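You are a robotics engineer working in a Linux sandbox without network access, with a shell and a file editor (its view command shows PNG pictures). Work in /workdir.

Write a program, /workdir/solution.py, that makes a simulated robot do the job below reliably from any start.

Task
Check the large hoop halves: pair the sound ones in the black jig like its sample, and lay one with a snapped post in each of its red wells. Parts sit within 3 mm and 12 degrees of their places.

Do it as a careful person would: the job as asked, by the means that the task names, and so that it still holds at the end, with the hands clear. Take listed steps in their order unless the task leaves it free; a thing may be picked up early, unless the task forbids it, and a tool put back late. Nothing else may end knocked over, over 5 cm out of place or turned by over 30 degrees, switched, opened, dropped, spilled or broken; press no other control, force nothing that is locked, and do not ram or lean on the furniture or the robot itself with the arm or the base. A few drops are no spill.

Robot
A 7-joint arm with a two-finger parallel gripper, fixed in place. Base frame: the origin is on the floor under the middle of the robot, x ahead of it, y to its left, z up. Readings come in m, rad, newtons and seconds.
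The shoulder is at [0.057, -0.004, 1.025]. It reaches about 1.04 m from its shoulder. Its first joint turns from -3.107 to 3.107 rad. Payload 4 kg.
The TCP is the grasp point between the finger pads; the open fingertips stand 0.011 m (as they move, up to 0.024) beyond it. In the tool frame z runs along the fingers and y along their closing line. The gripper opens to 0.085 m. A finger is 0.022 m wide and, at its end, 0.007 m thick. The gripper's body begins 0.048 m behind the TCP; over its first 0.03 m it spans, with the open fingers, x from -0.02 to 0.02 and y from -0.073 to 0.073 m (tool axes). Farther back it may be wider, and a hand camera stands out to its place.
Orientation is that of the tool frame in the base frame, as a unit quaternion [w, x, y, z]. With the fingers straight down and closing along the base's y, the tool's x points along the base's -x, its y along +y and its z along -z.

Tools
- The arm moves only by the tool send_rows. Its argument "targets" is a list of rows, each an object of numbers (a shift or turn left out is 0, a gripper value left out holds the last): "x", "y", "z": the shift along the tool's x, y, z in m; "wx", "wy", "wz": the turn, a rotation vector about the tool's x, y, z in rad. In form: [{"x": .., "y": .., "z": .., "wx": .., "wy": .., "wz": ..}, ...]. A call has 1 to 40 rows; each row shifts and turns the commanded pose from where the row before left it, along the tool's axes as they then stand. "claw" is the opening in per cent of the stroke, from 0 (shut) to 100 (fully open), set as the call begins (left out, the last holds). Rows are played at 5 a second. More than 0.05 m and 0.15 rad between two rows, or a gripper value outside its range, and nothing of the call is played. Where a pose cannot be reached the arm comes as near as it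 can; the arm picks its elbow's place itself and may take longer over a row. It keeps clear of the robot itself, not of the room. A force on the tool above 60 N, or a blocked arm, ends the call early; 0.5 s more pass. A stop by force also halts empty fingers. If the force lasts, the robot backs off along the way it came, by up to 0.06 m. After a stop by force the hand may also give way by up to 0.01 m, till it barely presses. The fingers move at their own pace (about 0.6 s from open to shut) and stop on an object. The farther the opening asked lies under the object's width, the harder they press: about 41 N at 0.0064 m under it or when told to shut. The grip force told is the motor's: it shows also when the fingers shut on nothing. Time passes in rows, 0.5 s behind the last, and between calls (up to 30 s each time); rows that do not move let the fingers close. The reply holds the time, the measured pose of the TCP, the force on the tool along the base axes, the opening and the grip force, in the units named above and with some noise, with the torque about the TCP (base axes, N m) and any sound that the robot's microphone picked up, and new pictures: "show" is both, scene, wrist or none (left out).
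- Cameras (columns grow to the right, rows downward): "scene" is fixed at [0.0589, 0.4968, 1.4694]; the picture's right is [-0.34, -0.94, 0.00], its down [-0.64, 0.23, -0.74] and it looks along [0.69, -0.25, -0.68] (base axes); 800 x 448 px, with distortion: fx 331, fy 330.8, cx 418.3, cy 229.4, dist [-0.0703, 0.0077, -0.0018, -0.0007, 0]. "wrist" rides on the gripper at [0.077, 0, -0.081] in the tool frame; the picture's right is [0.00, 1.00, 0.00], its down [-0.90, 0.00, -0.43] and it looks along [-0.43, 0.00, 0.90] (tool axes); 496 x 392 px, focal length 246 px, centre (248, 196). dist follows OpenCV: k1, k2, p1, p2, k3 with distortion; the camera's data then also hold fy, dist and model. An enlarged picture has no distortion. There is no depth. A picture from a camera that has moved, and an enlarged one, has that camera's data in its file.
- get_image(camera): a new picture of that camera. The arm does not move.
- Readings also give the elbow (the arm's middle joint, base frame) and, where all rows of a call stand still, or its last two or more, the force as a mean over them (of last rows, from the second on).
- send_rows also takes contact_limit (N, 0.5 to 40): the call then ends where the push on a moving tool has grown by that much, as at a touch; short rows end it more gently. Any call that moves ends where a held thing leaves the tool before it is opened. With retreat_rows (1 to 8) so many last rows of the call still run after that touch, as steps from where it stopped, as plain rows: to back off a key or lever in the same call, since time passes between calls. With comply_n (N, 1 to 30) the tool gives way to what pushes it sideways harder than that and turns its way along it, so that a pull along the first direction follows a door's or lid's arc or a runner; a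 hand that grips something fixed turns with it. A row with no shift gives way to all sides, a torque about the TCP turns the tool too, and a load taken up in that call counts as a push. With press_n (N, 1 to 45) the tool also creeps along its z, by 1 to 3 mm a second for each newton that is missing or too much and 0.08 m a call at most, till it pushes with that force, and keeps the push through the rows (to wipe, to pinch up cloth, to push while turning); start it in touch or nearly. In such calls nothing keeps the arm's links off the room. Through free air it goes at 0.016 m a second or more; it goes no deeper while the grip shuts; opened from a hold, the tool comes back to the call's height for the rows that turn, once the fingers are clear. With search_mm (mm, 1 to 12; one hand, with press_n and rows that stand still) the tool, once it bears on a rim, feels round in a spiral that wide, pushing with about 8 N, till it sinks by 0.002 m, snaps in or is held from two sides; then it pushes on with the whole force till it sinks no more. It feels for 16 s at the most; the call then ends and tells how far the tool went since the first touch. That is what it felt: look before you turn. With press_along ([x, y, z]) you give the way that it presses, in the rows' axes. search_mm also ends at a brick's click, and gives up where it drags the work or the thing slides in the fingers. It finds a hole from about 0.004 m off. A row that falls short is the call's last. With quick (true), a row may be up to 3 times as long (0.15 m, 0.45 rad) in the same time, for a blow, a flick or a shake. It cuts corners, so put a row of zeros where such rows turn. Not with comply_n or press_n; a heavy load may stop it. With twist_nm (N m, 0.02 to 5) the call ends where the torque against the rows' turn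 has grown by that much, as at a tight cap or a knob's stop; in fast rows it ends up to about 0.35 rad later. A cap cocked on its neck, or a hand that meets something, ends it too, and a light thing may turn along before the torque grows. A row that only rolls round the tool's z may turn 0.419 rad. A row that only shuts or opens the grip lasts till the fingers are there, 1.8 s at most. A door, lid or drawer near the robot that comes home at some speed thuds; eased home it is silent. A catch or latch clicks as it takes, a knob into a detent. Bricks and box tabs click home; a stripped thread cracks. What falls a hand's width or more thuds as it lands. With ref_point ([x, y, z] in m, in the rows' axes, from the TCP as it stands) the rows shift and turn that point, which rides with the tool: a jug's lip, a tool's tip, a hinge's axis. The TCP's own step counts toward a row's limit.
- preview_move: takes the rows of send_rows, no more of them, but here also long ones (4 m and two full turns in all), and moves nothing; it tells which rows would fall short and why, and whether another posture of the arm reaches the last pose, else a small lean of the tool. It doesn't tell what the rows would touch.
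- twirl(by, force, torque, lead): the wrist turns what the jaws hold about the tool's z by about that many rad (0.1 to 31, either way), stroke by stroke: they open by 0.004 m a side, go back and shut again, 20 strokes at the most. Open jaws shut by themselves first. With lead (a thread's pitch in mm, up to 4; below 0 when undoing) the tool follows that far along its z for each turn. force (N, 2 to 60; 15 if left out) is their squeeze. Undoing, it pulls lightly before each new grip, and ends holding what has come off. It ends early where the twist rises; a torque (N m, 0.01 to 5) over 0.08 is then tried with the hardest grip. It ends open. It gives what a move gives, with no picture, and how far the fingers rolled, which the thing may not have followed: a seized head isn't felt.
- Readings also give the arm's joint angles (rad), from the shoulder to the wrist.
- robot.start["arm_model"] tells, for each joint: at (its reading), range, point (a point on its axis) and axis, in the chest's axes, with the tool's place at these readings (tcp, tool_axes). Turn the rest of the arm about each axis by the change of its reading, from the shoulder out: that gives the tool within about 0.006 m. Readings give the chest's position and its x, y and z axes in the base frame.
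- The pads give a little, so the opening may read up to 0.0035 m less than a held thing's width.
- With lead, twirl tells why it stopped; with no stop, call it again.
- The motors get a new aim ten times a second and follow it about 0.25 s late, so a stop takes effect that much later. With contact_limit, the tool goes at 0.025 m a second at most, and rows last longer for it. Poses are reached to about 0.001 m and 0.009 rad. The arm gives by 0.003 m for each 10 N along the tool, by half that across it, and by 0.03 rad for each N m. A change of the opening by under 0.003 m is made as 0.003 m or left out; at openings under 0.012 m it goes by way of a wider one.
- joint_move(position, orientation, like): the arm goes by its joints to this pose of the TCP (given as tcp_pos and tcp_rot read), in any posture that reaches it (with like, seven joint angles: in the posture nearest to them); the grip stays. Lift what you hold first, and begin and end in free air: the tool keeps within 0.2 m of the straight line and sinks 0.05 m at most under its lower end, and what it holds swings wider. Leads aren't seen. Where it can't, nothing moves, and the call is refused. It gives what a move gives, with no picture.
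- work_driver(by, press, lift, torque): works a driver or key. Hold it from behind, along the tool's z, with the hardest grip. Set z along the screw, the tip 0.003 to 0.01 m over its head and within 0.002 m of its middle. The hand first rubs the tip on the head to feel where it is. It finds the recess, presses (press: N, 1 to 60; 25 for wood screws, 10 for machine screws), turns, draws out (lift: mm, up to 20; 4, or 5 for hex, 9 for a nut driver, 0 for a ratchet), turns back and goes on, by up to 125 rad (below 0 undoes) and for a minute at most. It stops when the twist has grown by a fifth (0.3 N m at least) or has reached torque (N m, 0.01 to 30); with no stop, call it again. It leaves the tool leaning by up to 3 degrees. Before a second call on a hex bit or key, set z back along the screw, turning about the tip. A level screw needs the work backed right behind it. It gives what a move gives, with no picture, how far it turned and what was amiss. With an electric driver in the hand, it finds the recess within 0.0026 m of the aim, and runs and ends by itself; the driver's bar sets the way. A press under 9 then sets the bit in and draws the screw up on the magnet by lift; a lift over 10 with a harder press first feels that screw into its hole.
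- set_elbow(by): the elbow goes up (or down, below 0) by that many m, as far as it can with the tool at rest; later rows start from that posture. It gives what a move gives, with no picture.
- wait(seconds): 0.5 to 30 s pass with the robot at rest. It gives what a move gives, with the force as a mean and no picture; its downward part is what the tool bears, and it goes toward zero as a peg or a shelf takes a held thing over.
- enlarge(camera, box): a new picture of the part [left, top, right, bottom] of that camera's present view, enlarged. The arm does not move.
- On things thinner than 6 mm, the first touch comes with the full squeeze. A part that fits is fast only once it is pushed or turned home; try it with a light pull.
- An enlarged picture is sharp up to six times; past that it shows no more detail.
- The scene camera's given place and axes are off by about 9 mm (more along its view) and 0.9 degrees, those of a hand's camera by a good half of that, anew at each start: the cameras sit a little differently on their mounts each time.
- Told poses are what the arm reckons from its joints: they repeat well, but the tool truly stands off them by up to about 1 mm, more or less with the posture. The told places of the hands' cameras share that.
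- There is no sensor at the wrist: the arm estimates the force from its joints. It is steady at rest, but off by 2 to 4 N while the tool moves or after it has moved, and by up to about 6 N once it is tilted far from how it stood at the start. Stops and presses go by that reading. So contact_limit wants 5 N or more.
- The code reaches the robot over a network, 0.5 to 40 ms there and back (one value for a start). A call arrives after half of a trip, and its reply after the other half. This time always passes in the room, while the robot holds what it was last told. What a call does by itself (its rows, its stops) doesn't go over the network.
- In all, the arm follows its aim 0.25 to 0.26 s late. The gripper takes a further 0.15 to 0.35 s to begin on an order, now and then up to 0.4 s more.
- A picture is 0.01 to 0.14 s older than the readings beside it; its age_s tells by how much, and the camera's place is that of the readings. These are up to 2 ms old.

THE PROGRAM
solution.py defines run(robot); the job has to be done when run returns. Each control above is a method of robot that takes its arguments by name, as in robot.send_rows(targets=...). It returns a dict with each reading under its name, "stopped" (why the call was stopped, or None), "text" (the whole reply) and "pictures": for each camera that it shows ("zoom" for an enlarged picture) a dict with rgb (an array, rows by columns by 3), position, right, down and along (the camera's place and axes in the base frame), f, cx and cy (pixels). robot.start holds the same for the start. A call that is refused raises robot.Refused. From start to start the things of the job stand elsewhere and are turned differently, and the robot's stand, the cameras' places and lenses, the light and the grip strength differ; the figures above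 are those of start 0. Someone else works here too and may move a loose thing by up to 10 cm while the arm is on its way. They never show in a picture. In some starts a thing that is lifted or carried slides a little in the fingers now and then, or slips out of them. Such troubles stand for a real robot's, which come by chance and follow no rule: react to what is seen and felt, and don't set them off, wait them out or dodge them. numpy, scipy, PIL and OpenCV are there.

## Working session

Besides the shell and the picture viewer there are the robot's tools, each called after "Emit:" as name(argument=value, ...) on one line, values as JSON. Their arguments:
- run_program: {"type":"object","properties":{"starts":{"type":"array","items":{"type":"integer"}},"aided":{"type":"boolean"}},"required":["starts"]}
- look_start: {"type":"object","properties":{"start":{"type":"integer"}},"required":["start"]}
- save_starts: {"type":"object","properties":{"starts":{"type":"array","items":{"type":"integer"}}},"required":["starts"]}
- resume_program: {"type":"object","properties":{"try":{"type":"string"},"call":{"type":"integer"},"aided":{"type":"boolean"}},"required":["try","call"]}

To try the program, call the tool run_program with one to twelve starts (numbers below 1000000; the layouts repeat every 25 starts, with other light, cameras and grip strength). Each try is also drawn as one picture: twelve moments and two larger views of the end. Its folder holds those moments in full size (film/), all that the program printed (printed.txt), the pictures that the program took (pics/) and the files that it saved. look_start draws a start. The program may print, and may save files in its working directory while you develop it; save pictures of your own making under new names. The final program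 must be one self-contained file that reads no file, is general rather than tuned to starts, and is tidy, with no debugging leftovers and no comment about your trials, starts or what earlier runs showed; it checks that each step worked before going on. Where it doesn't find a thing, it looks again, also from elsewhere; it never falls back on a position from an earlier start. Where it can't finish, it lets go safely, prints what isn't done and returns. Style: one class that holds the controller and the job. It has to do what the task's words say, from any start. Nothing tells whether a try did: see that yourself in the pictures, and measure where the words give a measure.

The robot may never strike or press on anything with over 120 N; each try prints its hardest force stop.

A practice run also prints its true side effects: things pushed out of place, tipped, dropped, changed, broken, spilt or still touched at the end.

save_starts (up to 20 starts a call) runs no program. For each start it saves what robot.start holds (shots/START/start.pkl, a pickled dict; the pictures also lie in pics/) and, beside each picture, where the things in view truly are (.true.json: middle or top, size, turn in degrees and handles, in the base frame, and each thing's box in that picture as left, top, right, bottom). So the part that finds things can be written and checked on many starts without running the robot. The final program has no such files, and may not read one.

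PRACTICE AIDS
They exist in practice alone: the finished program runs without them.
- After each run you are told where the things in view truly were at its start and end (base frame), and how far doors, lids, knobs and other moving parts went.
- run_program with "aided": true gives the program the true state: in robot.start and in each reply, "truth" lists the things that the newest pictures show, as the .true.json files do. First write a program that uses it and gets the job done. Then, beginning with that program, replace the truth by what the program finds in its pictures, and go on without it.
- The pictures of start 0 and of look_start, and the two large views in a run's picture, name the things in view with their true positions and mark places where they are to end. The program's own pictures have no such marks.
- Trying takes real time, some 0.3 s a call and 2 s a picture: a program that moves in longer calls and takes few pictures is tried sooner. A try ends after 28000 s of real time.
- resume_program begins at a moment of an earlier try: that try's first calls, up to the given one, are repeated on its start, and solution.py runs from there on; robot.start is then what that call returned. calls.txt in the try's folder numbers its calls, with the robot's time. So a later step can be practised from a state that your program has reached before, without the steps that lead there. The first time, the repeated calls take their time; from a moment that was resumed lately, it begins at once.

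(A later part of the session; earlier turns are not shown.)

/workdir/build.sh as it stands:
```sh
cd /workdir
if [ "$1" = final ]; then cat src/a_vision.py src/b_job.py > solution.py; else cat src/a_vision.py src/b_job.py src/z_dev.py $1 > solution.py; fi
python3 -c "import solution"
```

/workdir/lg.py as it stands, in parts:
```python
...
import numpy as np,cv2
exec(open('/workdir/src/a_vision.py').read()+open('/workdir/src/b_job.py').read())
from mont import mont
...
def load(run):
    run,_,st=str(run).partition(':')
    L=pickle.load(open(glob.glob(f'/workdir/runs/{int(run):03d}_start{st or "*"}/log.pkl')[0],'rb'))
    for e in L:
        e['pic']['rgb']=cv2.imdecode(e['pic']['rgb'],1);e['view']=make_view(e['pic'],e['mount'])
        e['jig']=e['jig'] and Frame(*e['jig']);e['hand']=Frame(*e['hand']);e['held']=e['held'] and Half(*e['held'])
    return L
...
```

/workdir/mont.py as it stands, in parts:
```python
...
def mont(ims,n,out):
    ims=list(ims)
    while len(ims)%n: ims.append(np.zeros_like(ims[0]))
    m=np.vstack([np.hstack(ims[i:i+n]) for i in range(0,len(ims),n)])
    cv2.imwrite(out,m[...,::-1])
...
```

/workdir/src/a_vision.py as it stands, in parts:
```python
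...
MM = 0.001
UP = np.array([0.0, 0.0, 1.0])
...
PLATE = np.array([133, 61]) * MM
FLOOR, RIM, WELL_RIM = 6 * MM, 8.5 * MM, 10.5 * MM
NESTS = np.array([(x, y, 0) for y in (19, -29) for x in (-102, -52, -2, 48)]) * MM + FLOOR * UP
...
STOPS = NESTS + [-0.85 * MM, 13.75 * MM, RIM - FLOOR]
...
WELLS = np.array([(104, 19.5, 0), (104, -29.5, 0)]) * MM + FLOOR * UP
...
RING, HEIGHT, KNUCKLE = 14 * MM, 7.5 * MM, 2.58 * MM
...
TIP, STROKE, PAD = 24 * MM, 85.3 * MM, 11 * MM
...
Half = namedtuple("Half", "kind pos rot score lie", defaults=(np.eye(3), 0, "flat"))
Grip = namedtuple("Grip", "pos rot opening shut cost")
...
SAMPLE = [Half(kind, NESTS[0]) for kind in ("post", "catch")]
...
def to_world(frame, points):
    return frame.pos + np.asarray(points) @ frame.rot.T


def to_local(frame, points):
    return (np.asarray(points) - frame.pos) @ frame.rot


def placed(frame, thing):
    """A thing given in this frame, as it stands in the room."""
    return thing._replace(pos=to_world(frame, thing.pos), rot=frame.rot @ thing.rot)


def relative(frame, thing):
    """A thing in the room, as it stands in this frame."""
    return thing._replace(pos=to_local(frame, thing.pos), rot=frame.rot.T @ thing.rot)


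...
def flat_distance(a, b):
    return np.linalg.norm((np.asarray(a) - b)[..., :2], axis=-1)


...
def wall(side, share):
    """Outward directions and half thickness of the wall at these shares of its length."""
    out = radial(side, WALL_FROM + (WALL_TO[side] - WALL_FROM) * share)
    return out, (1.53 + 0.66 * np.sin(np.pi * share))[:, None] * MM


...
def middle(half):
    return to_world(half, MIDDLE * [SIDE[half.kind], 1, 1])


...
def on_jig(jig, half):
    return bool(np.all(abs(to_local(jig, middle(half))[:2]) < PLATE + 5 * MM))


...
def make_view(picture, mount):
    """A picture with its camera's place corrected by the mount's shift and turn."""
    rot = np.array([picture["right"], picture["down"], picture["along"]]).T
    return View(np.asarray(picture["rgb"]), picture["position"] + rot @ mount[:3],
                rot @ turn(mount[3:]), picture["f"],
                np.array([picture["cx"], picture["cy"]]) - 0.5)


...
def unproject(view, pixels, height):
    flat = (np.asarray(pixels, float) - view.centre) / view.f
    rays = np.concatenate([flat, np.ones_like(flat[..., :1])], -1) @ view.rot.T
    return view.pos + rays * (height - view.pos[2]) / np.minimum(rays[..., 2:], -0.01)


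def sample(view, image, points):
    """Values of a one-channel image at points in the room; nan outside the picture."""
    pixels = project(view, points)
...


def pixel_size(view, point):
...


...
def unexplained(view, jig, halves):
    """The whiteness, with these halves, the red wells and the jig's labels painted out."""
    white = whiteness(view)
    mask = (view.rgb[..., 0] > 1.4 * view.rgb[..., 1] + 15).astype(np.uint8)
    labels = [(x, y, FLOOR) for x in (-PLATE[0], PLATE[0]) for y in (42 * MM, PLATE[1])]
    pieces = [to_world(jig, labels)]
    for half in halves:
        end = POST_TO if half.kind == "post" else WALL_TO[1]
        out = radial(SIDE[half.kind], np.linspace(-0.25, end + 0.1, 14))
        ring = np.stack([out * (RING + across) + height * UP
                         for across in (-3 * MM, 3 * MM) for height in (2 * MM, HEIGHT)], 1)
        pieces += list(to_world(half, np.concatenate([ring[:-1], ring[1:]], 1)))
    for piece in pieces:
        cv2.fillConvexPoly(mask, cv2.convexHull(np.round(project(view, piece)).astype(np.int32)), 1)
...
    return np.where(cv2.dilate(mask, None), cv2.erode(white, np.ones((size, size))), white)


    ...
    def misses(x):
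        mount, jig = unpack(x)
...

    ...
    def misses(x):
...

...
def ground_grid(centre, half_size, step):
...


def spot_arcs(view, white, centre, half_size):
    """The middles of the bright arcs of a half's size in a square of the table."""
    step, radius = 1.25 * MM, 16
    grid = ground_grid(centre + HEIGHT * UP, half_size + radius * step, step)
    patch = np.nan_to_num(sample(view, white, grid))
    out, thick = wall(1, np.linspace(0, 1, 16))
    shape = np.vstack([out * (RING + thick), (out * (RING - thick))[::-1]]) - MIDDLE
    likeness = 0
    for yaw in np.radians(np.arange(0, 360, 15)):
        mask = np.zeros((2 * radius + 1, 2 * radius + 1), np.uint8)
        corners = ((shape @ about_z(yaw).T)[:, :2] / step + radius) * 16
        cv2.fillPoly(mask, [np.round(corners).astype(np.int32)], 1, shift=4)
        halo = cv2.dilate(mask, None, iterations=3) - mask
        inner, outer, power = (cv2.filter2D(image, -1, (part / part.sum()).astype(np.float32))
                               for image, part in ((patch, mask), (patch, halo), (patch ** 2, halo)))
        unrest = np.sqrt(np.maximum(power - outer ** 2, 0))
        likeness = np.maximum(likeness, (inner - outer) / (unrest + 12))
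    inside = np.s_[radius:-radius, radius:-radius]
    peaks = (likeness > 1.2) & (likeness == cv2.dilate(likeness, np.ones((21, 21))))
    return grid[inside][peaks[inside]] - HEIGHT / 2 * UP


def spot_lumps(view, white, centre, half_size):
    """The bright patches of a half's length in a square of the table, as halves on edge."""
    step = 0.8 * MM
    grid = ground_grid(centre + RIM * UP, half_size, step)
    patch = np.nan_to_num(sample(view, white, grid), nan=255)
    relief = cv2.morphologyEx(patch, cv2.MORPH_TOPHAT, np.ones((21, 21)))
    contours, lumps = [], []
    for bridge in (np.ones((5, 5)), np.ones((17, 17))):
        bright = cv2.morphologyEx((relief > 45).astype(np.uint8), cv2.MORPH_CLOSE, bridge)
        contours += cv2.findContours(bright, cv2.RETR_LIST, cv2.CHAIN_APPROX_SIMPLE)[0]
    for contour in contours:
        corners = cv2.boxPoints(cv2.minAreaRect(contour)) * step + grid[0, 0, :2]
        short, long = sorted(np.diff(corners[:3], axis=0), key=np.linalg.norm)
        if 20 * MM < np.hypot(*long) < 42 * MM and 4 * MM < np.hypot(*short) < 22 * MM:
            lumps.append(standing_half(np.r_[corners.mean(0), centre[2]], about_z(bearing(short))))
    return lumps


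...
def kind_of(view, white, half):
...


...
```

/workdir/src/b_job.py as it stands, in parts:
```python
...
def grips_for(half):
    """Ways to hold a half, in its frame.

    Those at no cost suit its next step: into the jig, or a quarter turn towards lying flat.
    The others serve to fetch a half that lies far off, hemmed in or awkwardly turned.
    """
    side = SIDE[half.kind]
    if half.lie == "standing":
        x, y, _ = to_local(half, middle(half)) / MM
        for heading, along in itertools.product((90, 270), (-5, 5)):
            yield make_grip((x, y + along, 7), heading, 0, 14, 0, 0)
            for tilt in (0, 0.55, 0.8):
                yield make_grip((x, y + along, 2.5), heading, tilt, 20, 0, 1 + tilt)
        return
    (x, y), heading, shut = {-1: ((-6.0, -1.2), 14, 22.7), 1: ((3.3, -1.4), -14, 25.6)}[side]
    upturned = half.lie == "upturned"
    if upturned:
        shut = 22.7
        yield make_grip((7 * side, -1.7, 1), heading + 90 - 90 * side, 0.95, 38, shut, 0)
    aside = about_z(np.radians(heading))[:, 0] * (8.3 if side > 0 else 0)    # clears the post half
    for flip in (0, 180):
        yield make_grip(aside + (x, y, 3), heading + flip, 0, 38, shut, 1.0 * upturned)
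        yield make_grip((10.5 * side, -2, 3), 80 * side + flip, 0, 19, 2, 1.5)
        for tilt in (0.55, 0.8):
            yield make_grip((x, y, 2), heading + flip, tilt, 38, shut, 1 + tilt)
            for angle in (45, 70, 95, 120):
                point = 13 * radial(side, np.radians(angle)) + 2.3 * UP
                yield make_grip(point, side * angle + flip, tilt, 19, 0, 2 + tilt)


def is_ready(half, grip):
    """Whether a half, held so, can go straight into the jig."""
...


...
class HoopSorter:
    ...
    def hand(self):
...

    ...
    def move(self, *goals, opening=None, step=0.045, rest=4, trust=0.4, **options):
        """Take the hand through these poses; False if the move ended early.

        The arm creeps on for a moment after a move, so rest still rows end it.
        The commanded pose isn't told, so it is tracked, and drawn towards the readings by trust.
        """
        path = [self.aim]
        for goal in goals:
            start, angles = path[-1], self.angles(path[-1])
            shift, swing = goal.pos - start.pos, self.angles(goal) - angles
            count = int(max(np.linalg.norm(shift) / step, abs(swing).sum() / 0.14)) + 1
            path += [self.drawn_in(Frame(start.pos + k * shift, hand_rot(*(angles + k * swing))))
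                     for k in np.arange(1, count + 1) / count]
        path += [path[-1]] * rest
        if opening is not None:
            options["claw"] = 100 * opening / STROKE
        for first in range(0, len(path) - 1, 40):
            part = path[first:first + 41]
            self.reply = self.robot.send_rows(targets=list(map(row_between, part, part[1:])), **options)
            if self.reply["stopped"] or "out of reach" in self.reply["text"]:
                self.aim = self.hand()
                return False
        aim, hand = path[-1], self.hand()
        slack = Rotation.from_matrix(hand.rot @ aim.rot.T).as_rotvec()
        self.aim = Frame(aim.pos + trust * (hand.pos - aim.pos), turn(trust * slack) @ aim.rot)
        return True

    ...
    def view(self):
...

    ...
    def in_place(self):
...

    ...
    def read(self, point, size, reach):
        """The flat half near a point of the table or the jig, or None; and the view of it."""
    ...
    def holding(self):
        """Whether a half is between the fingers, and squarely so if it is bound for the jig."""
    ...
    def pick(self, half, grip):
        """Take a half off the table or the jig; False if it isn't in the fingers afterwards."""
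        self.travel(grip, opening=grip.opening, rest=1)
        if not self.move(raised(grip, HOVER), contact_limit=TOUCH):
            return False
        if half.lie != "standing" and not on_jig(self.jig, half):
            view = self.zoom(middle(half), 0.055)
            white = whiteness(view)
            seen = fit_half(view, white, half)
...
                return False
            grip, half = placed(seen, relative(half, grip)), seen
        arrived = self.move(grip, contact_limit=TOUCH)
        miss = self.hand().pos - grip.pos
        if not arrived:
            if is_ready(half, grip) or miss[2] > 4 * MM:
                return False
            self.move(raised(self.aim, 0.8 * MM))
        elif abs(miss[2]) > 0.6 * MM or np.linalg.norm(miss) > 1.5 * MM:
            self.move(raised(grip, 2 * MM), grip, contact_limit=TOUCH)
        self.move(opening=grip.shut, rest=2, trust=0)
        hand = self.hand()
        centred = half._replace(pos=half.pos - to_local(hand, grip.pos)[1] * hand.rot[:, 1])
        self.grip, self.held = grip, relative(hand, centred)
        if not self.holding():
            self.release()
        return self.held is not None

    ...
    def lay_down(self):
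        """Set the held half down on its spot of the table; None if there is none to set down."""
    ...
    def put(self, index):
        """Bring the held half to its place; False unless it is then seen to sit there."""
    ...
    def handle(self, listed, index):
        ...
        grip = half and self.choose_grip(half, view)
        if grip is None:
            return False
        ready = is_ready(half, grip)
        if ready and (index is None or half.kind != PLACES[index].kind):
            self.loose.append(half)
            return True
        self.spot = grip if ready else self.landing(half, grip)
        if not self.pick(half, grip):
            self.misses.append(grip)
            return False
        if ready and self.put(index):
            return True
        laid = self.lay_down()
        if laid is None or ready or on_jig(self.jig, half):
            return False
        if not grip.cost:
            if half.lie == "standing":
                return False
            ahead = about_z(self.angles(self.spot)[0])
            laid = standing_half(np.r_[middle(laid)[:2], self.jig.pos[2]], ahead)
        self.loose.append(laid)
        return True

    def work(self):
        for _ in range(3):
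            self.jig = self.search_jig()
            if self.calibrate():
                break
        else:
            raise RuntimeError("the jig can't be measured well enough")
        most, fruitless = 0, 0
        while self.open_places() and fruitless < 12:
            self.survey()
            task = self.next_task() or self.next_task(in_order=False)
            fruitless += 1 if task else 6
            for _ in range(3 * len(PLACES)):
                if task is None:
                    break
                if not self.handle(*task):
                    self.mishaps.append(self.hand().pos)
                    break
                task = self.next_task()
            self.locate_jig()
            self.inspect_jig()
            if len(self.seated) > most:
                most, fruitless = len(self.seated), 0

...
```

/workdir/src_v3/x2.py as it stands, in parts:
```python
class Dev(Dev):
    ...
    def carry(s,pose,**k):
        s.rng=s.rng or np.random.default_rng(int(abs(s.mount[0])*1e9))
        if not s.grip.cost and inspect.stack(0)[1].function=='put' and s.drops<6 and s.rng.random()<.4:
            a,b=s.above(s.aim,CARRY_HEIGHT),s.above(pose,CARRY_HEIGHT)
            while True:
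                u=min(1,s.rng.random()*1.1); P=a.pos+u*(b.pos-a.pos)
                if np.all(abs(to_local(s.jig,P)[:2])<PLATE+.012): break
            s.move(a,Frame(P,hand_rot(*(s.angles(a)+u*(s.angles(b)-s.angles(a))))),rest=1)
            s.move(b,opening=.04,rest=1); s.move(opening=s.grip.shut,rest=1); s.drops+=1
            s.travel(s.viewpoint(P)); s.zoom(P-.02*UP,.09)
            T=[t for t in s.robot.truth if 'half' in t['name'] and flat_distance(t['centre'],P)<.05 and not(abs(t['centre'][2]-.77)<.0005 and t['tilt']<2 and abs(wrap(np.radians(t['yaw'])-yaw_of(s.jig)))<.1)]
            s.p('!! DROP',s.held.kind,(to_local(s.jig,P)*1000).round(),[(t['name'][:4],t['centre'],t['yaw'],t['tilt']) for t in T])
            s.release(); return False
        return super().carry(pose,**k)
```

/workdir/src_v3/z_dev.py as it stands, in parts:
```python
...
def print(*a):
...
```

View /workdir/runs/021_start28/seq.png

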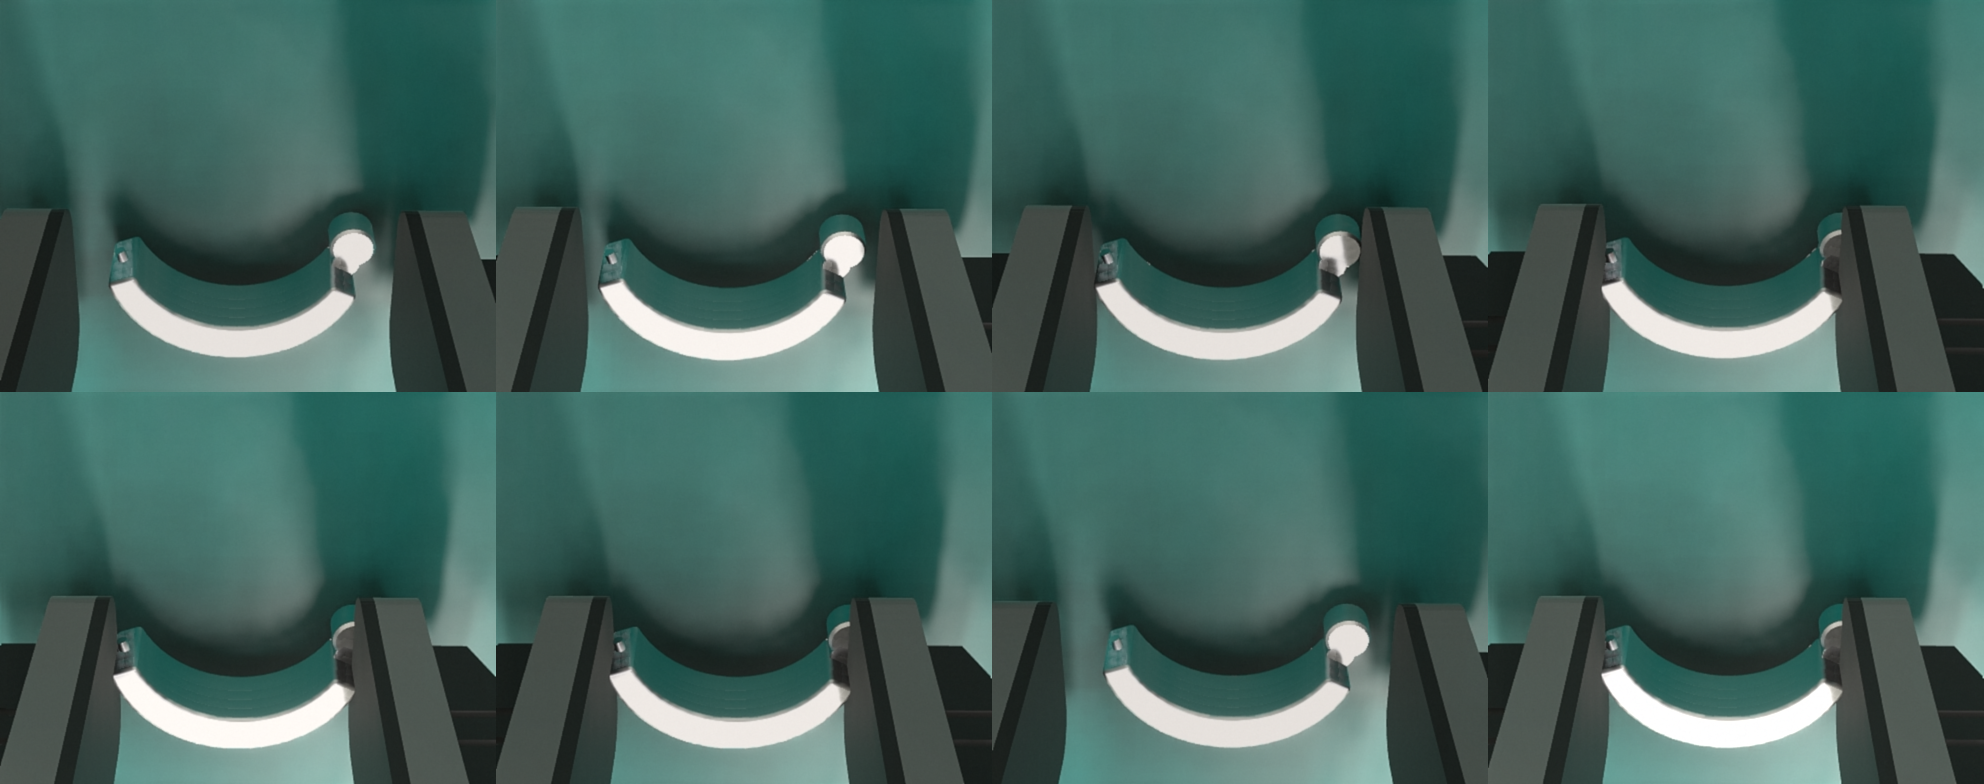

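```bash
cd /workdir && python3 - <<'EOF'
a=open('src/a_vision.py').read(); b=open('src/b_job.py').read()
def rep(s,o,n):
    assert s.count(o)==1,(s.count(o),o); return s.replace(o,n)
a=rep(a,'''    size = int(14 * MM / pixel_size(view, unproject(view, view.centre, jig.pos[2]))) + 3
    return np.where(cv2.dilate(mask, None), cv2.erode(white, np.ones((size, size))), white)
''','''    return np.where(cv2.dilate(mask, None), np.float32(np.percentile(white, 30)), white)
''')
b=rep(b,'''    (x, y), heading, shut = {-1: ((-6.0, -1.2), 14, 22.7), 1: ((3.3, -1.4), -14, 25.6)}[side]
''','''    # The pads pass over a post half's low knuckle.
    x, y, z, heading, shut = (3.3, -1.4, 3.0, -14, 25.6) if side > 0 else (-6, -1.2, 3.7, 14, 22.7)
''')
b=rep(b,"aside + (x, y, 3)","aside + (x, y, z)")
b=rep(b,"        self.move(opening=grip.shut, rest=2, trust=0)\n","        shut = self.move(opening=grip.shut, rest=2, trust=0)\n")
b=rep(b,'''        self.grip, self.held = grip, relative(hand, centred)
        if not self.holding():''','''        self.grip, self.held = grip, relative(hand, centred)
        if not (shut and self.holding()):''')
b=rep(b,'''        if not self.pick(half, grip):
            self.misses.append(grip)
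            return False
        if ready and self.put(index):
            return True
        laid = self.lay_down()
        if laid is None or ready or on_jig(self.jig, half):
            return False
''','''        if self.pick(half, grip) and ready and self.put(index):
            return True
        laid = self.lay_down()
        if laid is None:
            self.misses.append(grip)
        if laid is None or ready or on_jig(self.jig, half):
            return False
''')
b=rep(b,"fruitless < 12","fruitless < 18")
open('src/a_vision.py','w').write(a); open('src/b_job.py','w').write(b)
EOF
cat > t19.py <<'EOF'
from lg import *
for r in ('20:27','20:25','20:29','20:30'):
  hit=Counter();false=[]
  for e in load(r):
    if (e['cam']=='wrist' and 'sweep' in e['stack']) or e['stack'][0]=='carry':
        v,j=e['view'],e['jig']; S=[placed(j,h) for h in SAMPLE+[Half(*x) for x in e['seated'].values()]]; nv=unexplained(v,j,S)
        lumps=[l for l in spot_lumps(v,nv,j.pos,.2) if on_jig(j,l)]
        T=[t for t in e['truth'] if 'half' in t['name'] and min(flat_distance(t['centre'],middle(s)) for s in S)>.005]
        for t in T:
            if 40<t['tilt']<140 and np.all(abs(to_local(j,t['centre'])[:2])<PLATE): hit[e['cam'],tuple(t['centre'][:2]),any(flat_distance(t['centre'],middle(l))<.008 for l in lumps)]+=1
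        false+=[(e['n'],tuple((to_local(j,middle(l))[:2]*1000).round().astype(int).tolist())) for l in lumps if all(flat_distance(t['centre'],middle(l))>.012 for t in T)]
  print(r,sorted(hit.items()),'\n  false',len(false),false[:8])
EOF
python3 t19.py; awk 'length>100{print FILENAME": "FNR": "$0}' src/a_vision.py src/b_job.py
```

```text
20:27 [(('wrist', (0.683, -0.05), False), 60), (('wrist', (0.683, -0.05), True), 90), (('wrist', (0.686, -0.049), False), 24), (('wrist', (0.686, -0.049), True), 66), (('zoom', (0.683, -0.05), False), 3), (('zoom', (0.683, -0.05), True), 1)] 
  false 75 [(110, (36, -19)), (110, (36, -19)), (304, (-5, -8)), (320, (2, -7)), (320, (2, -7)), (324, (-1, -8)), (347, (0, -7)), (352, (1, -7))]
20:25 [(('wrist', (0.682, -0.073), False), 1), (('wrist', (0.682, -0.073), True), 4), (('wrist', (0.689, -0.075), False), 14), (('wrist', (0.689, -0.075), True), 21), (('zoom', (0.682, -0.073), True), 1), (('zoom', (0.689, -0.075), False), 1), (('zoom', (0.689, -0.075), True), 1)] 
  false 98 [(12, (-23, 17)), (12, (-21, -31)), (12, (-120, -34)), (12, (-70, -29)), (34, (-78, -27)), (34, (-28, 21)), (92, (-94, -16)), (92, (-7, -16))]
20:29 [(('wrist', (0.629, 0.025), True), 5), (('wrist', (0.64, 0.074), False), 15), (('wrist', (0.642, 0.073), False), 4), (('wrist', (0.642, 0.073), True), 6), (('wrist', (0.643, 0.01), False), 3), (('wrist', (0.643, 0.01), True), 2), (('zoom', (0.629, 0.025), True), 1), (('zoom', (0.64, 0.074), False), 1), (('zoom', (0.642, 0.073), False), 1), (('zoom', (0.643, 0.01), True), 1)] 
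  false 26 [(12, (28, -28)), (162, (101, 28)), (162, (101, 28)), (162, (110, -28)), (198, (28, -28)), (360, (104, 15)), (360, (104, 15)), (403, (28, -29))]
20:30 [(('wrist', (0.582, 0.324), True), 5), (('wrist', (0.592, 0.325), True), 5), (('zoom', (0.582, 0.324), True), 1), (('zoom', (0.592, 0.325), True), 1)] 
  false 11 [(480, (103, 2)), (480, (103, 2)), (504, (114, 4)), (511, (109, 5)), (511, (109, 5)), (513, (105, 5)), (513, (105, 5)), (517, (101, 5))]
src/a_vision.py: 357:                                for image, part in ((patch, mask), (patch, halo), (patch ** 2, halo)))
src/a_vision.py: 471:     face = sample(view, white, to_world(half, wall(-1, np.linspace(0.1, 0.9, 9))[0] * RING + HEIGHT * UP))
src/b_job.py: 23:     return Grip(np.array(point) * MM + PAD * np.sign(tilt) * rot[:, 0], rot, opening * MM, shut * MM, cost)
src/b_job.py: 139:             self.reply = self.robot.send_rows(targets=list(map(row_between, part, part[1:])), **options)
src/b_job.py: 205:         camera = relative(self.start_hand, make_view(self.robot.start["pictures"]["wrist"], self.mount))
src/b_job.py: 211:         return make_view(self.robot.enlarge(camera="wrist", box=box)["pictures"]["zoom"], self.mount)
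src/b_job.py: 287:         return all(flat_distance(point, middle(half)) > gap for half in self.in_place() + self.loose)
src/b_job.py: 400:             if seen.score < 0.5 or (is_ready(half, grip) and kind_of(view, white, seen) != half.kind):
```

```bash
cd /workdir && cat > t20.py <<'EOF'
from lg import *
ims=[]
for r,ns in (('20:27',(304,320)),('20:25',(12,34)),('20:29',(162,360))):
  for e in load(r):
    if e['n'] in ns:
        v,j=e['view'],e['jig']; S=[placed(j,h) for h in SAMPLE+[Half(*x) for x in e['seated'].values()]]; nv=unexplained(v,j,S)
        grid=ground_grid(j.pos+RIM*UP,.16,.0008)
        patch=np.nan_to_num(sample(v,nv,grid),nan=255);rel=cv2.morphologyEx(patch, cv2.MORPH_TOPHAT, np.ones((21, 21)))
        im=np.dstack([patch]*3).astype(np.uint8);im[rel>45,0]=255
        ims.append(cv2.resize(np.ascontiguousarray(im.transpose(1,0,2)[::-1,::-1][80:320]),None,fx=1.5,fy=1.5))
mont(ims,3,'/tmp/m.png')
EOF
python3 t20.py
```

```text
(no output)
```

View /tmp/m.png

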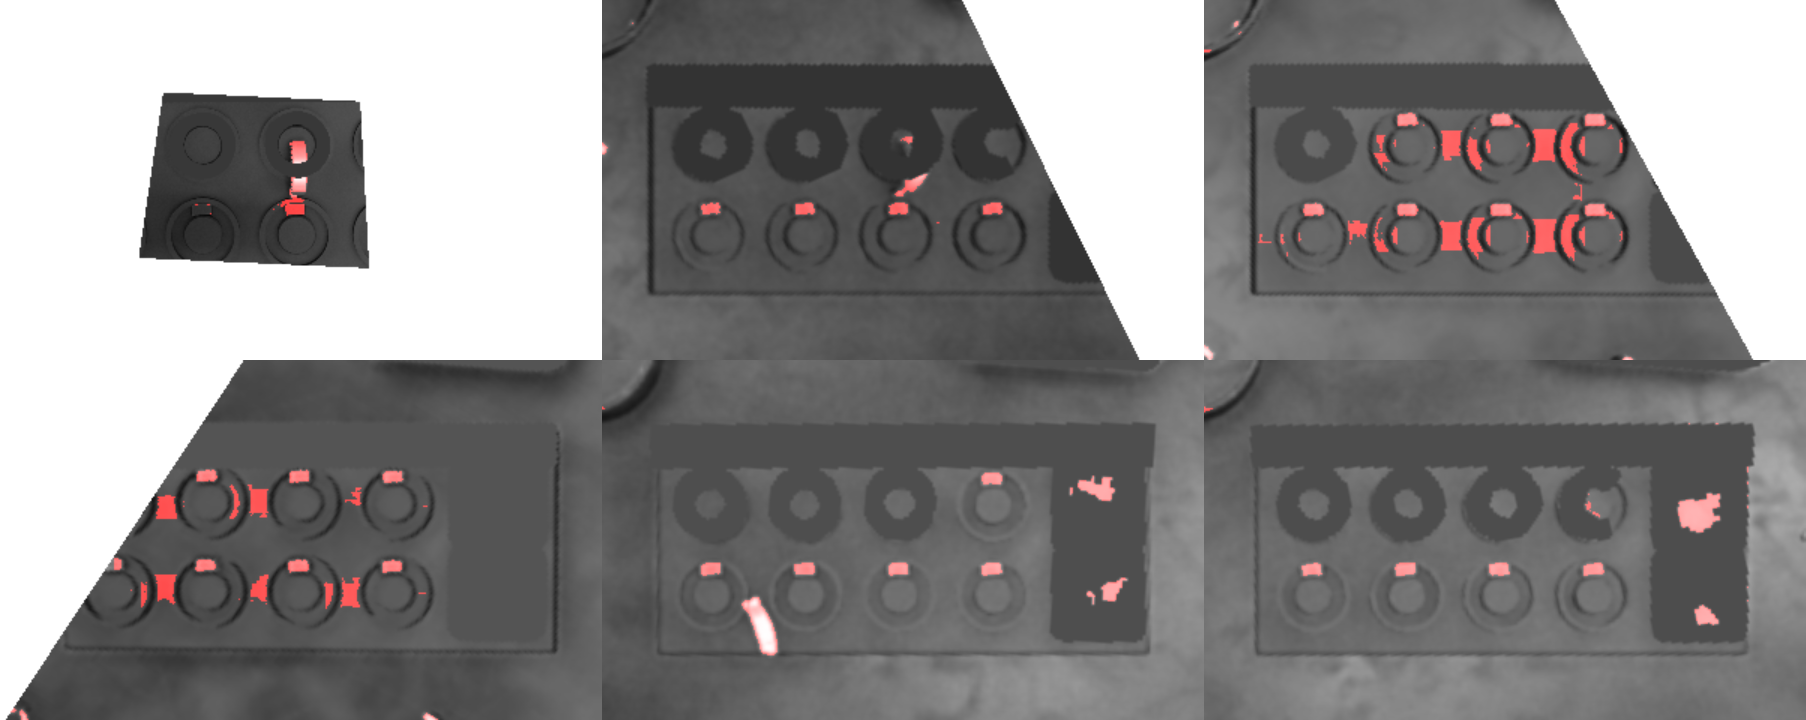

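```bash
cd /workdir && python3 - <<'EOF'
a=open('src/a_vision.py').read(); b=open('src/b_job.py').read()
def rep(s,o,n):
    assert s.count(o)==1,(s.count(o),o); return s.replace(o,n)
a=rep(a,"with these halves, the red wells and the jig's labels painted out","with these halves and the jig's wells, stops and labels painted out")
a=rep(a,"(view.rgb[..., 0] > 1.4 * view.rgb[..., 1] + 15)","(0.78 * view.rgb[..., 0] - 8 > view.rgb[..., 2])")
a=rep(a,'''    relief = cv2.morphologyEx(patch, cv2.MORPH_TOPHAT, np.ones((21, 21)))
    contours, lumps = [], []
    for bridge in (np.ones((5, 5)), np.ones((17, 17))):
        bright = cv2.morphologyEx((relief > 45).astype(np.uint8), cv2.MORPH_CLOSE, bridge)
        contours += cv2.findContours(bright, cv2.RETR_LIST, cv2.CHAIN_APPROX_SIMPLE)[0]
''','''    patch = cv2.morphologyEx(patch, cv2.MORPH_CLOSE, np.ones((5, 5)))
    bright = (cv2.morphologyEx(patch, cv2.MORPH_TOPHAT, np.ones((21, 21))) > 45).astype(np.uint8)
    contours, lumps = [], []
    for mask in (bright, cv2.morphologyEx(bright, cv2.MORPH_CLOSE, np.ones((17, 17)))):
        contours += cv2.findContours(mask, cv2.RETR_LIST, cv2.CHAIN_APPROX_SIMPLE)[0]
''')
a=rep(a,'''        inner, outer, power = (cv2.filter2D(image, -1, (part / part.sum()).astype(np.float32))
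                               for image, part in ((patch, mask), (patch, halo), (patch ** 2, halo)))
''','''        inner, outer, power = (
            cv2.filter2D(image, -1, (part / part.sum()).astype(np.float32))
            for image, part in ((patch, mask), (patch, halo), (patch ** 2, halo)))
''')
a=rep(a,'''    face = sample(view, white, to_world(half, wall(-1, np.linspace(0.1, 0.9, 9))[0] * RING + HEIGHT * UP))
''','''    spine = wall(-1, np.linspace(0.1, 0.9, 9))[0] * RING + HEIGHT * UP
    face = sample(view, white, to_world(half, spine))
''')
b=rep(b,'''    return Grip(np.array(point) * MM + PAD * np.sign(tilt) * rot[:, 0], rot, opening * MM, shut * MM, cost)
''','''    pos = np.array(point) * MM + PAD * np.sign(tilt) * rot[:, 0]
    return Grip(pos, rot, opening * MM, shut * MM, cost)
''')
b=rep(b,'''        for first in range(0, len(path) - 1, 40):
            part = path[first:first + 41]
            self.reply = self.robot.send_rows(targets=list(map(row_between, part, part[1:])), **options)
''','''        rows = list(map(row_between, path, path[1:]))
        for first in range(0, len(rows), 40):
            self.reply = self.robot.send_rows(targets=rows[first:first + 40], **options)
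''')
b=rep(b,'''        camera = relative(self.start_hand, make_view(self.robot.start["pictures"]["wrist"], self.mount))
        camera = placed(self.hand(), camera)
''','''        camera = make_view(self.robot.start["pictures"]["wrist"], self.mount)
        camera = placed(self.hand(), relative(self.start_hand, camera))
''')
b=rep(b,'''        return make_view(self.robot.enlarge(camera="wrist", box=box)["pictures"]["zoom"], self.mount)
''','''        reply = self.robot.enlarge(camera="wrist", box=box)
        return make_view(reply["pictures"]["zoom"], self.mount)
''')
b=rep(b,'''        return all(flat_distance(point, middle(half)) > gap for half in self.in_place() + self.loose)
''','''        known = self.in_place() + self.loose
        return all(flat_distance(point, middle(half)) > gap for half in known)
''')
b=rep(b,'''            if seen.score < 0.5 or (is_ready(half, grip) and kind_of(view, white, seen) != half.kind):
''','''            misread = is_ready(half, grip) and kind_of(view, white, seen) != half.kind
            if seen.score < 0.5 or misread:
''')
open('src/a_vision.py','w').write(a); open('src/b_job.py','w').write(b)
EOF
python3 t19.py; python3 t20.py
```

```text
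20:27 [(('wrist', (0.683, -0.05), False), 34), (('wrist', (0.683, -0.05), True), 116), (('wrist', (0.686, -0.049), False), 24), (('wrist', (0.686, -0.049), True), 66), (('zoom', (0.683, -0.05), False), 3), (('zoom', (0.683, -0.05), True), 1)] 
  false 17 [(523, (81, -64)), (594, (80, -65)), (594, (99, -41)), (671, (-77, 36)), (677, (99, -39)), (798, (97, -38)), (882, (81, -65)), (986, (80, -65))]
20:25 [(('wrist', (0.682, -0.073), True), 5), (('wrist', (0.689, -0.075), False), 14), (('wrist', (0.689, -0.075), True), 21), (('zoom', (0.682, -0.073), True), 1), (('zoom', (0.689, -0.075), False), 1), (('zoom', (0.689, -0.075), True), 1)] 
  false 2 [(116, (-27, 9)), (116, (-27, 9))]
20:29 [(('wrist', (0.629, 0.025), True), 5), (('wrist', (0.64, 0.074), False), 15), (('wrist', (0.642, 0.073), False), 4), (('wrist', (0.642, 0.073), True), 6), (('wrist', (0.643, 0.01), False), 1), (('wrist', (0.643, 0.01), True), 4), (('zoom', (0.629, 0.025), True), 1), (('zoom', (0.64, 0.074), False), 1), (('zoom', (0.642, 0.073), False), 1), (('zoom', (0.643, 0.01), True), 1)] 
  false 3 [(743, (19, 37)), (743, (22, 37)), (748, (-36, -62))]
20:30 [(('wrist', (0.582, 0.324), True), 5), (('wrist', (0.592, 0.325), True), 5), (('zoom', (0.582, 0.324), True), 1), (('zoom', (0.592, 0.325), True), 1)] 
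  false 10 [(480, (104, 1)), (480, (104, 1)), (511, (106, 6)), (511, (106, 6)), (513, (102, 7)), (513, (102, 7)), (517, (102, 5)), (517, (102, 5))]
```

```bash
cd /workdir && cat > t21.py <<'EOF'
from lg import *
for r in [f'13:{i}' for i in range(9,20)]+[f'20:{i}' for i in range(25,31)]+['19:35','19:39','19:31']:
    H=[];S=[];W=[];G=[]
    for e in [e for e in load(r) if e['cam']=='wrist' and 'calibrate' in e['stack']]:
        v,j=e['view'],e['jig'];f=lambda P:np.stack([sample(v,v.rgb[...,c].astype(np.float32),to_world(j,P)) for c in range(3)],-1)
        H+=list(f(NESTS[0]+wall(-1,np.linspace(.3,.7,4))[0]*RING+HEIGHT*UP));S+=list(f(STOPS[1:]));W+=list(f(WELLS));G+=list(f([(0,-.07,0),(.14,0,0)]))
    H,S,W,G=(np.array(x) for x in (H,S,W,G))
    q=lambda X,p:np.nanpercentile(X[:,2]/X[:,0],p).round(2)
    print(r,'half',np.nanmedian(H,0).round(),q(H,5),'stop',q(S,95),'well',q(W,95),'table r/g',np.nanpercentile(G[:,0]/G[:,1],[50,90]).round(2))
EOF
python3 t21.py
```

```text
13:9 half [193. 190. 189.] 0.93 stop 0.99 well 0.54 table r/g [0.58 0.75]
13:10 half [234. 231. 226.] 0.92 stop 0.94 well 0.54 table r/g [0.56 0.78]
13:11 half [218. 211. 209.] 0.94 stop 0.45 well 0.56 table r/g [0.57 0.78]
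13:12 half [254. 253. 253.] 0.97 stop 0.73 well 0.67 table r/g [0.57 0.77]
13:13 half [238. 213. 195.] 0.78 stop 0.43 well 0.41 table r/g [0.63 0.81]
13:14 half [223. 211. 202.] 0.9 stop 0.91 well 0.45 table r/g [0.58 0.8 ]
13:15 half [204. 206. 208.] 0.99 stop 1.03 well 0.5 table r/g [0.54 0.79]
13:16 half [200. 204. 215.] 1.02 stop 0.48 well 0.59 table r/g [0.57 0.8 ]
13:17 half [215. 222. 227.] 1.0 stop 0.56 well 0.55 table r/g [0.52 0.73]
13:18 half [239. 225. 216.] 0.82 stop 0.44 well 0.43 table r/g [0.6  0.76]
13:19 half [213. 219. 226.] 1.0 stop 0.48 well 0.56 table r/g [0.51 0.76]
20:25 half [244. 242. 242.] 0.94 stop 0.68 well 0.55 table r/g [0.61 0.72]
20:26 half [229. 221. 215.] 0.89 stop 0.75 well 0.49 table r/g [0.58 0.78]
20:27 half [182. 182. 179.] 0.98 stop 0.5 well 0.54 table r/g [0.6  1.04]
20:28 half [196. 194. 192.] 0.96 stop 0.43 well 0.5 table r/g [0.57 0.91]
20:29 half [230. 231. 233.] 1.0 stop 0.66 well 0.61 table r/g [0.55 0.9 ]
20:30 half [211. 205. 199.] 0.94 stop 0.96 well 0.52 table r/g [0.58 0.87]
19:35 half [198. 200. 194.] 0.95 stop 0.55 well 0.56 table r/g [0.57 0.82]
19:39 half [200. 198. 197.] 0.95 stop 0.97 well 0.57 table r/g [0.59 0.87]
19:31 half [244. 243. 235.] 0.89 stop 0.87 well 0.67 table r/g [0.61 1.03]
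```

```bash
cd /workdir && sed -i 's/(0.78 \* view.rgb\[..., 0\] - 8 > view.rgb\[..., 2\])/(view.rgb[..., 2] < 0.66 * view.rgb[..., 0])/' src/a_vision.py && cat > t22.py <<'EOF'
from lg import *
for r in [f'13:{i}' for i in range(9,20)]+[f'20:{i}' for i in range(25,31)]+['19:35','19:39','19:31']:
    M=[]
    for e in load(r):
        if e['cam']=='zoom' and ('free_spot' in e['stack'] or 'look_at' in e['stack']) and np.any(abs(to_local(e['jig'],e['point'])[:2])>PLATE+.045):
            v=e['view'];g=ground_grid(e['point'],.03,.001);s=cv2.GaussianBlur(v.rgb.astype(np.float32)+1,(0,0),1.5)
            x=sample(v,s[...,0]/s[...,1],g);M.append((np.nanmedian(x),np.nanpercentile(x,99.5 if 'free_spot' in e['stack'] else 80)))
    M=np.array(M);print(r,len(M),M[:,0].min().round(2),M[:,0].max().round(2),np.sort(M[:,1])[-3:].round(2))
EOF
python3 t22.py; python3 - <<'EOF'
import pickle,glob,numpy as np
for f in sorted(glob.glob('/workdir/shots/*/start.pkl'),key=lambda f:int(f.split('/')[-2])):
    im=np.asarray(pickle.load(open(f,'rb'))['pictures']['wrist']['rgb']).astype(float)
    p=im[370:390,np.r_[20:70,430:480]].reshape(-1,3);m=np.mean(p,0);print(f.split('/')[-2],(m/m[1]).round(2)[[0,2]],round(m[1]),end='; ')
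EOF
```

```text
13:9 30 0.57 0.62 [0.71 0.72 0.72]
13:10 21 0.57 0.61 [0.67 0.69 0.69]
13:11 26 0.55 0.6 [0.64 0.64 0.66]
13:12 26 0.55 0.63 [0.71 0.71 0.73]
13:13 28 0.6 0.68 [0.72 0.73 0.73]
13:14 20 0.56 0.65 [0.67 0.67 0.68]
13:15 18 0.51 0.57 [0.6  0.61 0.61]
13:16 26 0.56 0.61 [0.64 0.65 0.65]
13:17 20 0.53 0.57 [0.61 0.61 0.64]
13:18 22 0.57 0.64 [0.66 0.66 0.67]
13:19 23 0.51 0.58 [0.62 0.62 0.63]
20:25 42 0.56 0.65 [0.68 0.69 0.7 ]
20:26 69 0.54 0.67 [0.7  0.7  0.75]
20:27 174 0.56 2.55 [2.87 2.87 2.87]
20:28 42 0.55 0.62 [0.66 0.66 0.66]
20:29 77 0.52 2.41 [0.79 2.53 2.59]
20:30 61 0.53 0.62 [0.7 0.7 0.7]
19:35 39 0.58 0.63 [0.7  0.7  0.71]
19:39 25 0.54 0.6 [0.66 0.66 0.66]
19:31 32 0.55 0.62 [0.7 0.7 0.7]
0 [0.99 0.92] 27; 1 [0.97 0.87] 27; 2 [0.92 0.94] 42; 3 [1.02 0.86] 26; 4 [0.99 0.82] 29; 5 [0.97 0.91] 26; 6 [0.82 0.94] 25; 7 [0.95 0.9 ] 29; 8 [0.83 0.92] 46; 9 [0.98 0.9 ] 25; 10 [0.99 0.88] 27; 11 [1.01 0.92] 32; 12 [1.   0.89] 39; 13 [1.16 0.8 ] 42; 14 [1.04 0.85] 26; 15 [0.93 0.88] 21; 16 [0.94 0.97] 25; 17 [0.95 0.97] 31; 18 [1.06 0.83] 28; 19 [0.91 0.99] 32; 
```

```bash
cd /workdir && sed -i 's/if np.all(abs(to_local(s.jig,P)\[:2\])<PLATE+.012): break/if np.all(abs(to_local(s.jig,P)[:2])<PLATE+.012) and s.rng.random()<.3 or not s.is_new(P,.022): break/' src/x2.py && cat src/x2.py | sed -n 8,11p; sh build.sh src/x2.py; rm -rf src_v3; cp -r src src_v3
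```

```text
            while True:
                u=min(1,s.rng.random()*1.1); P=a.pos+u*(b.pos-a.pos)
                if np.all(abs(to_local(s.jig,P)[:2])<PLATE+.012) and s.rng.random()<.3 or not s.is_new(P,.022): break
            s.move(a,Frame(P,hand_rot(*(s.angles(a)+u*(s.angles(b)-s.angles(a))))),rest=1)
```

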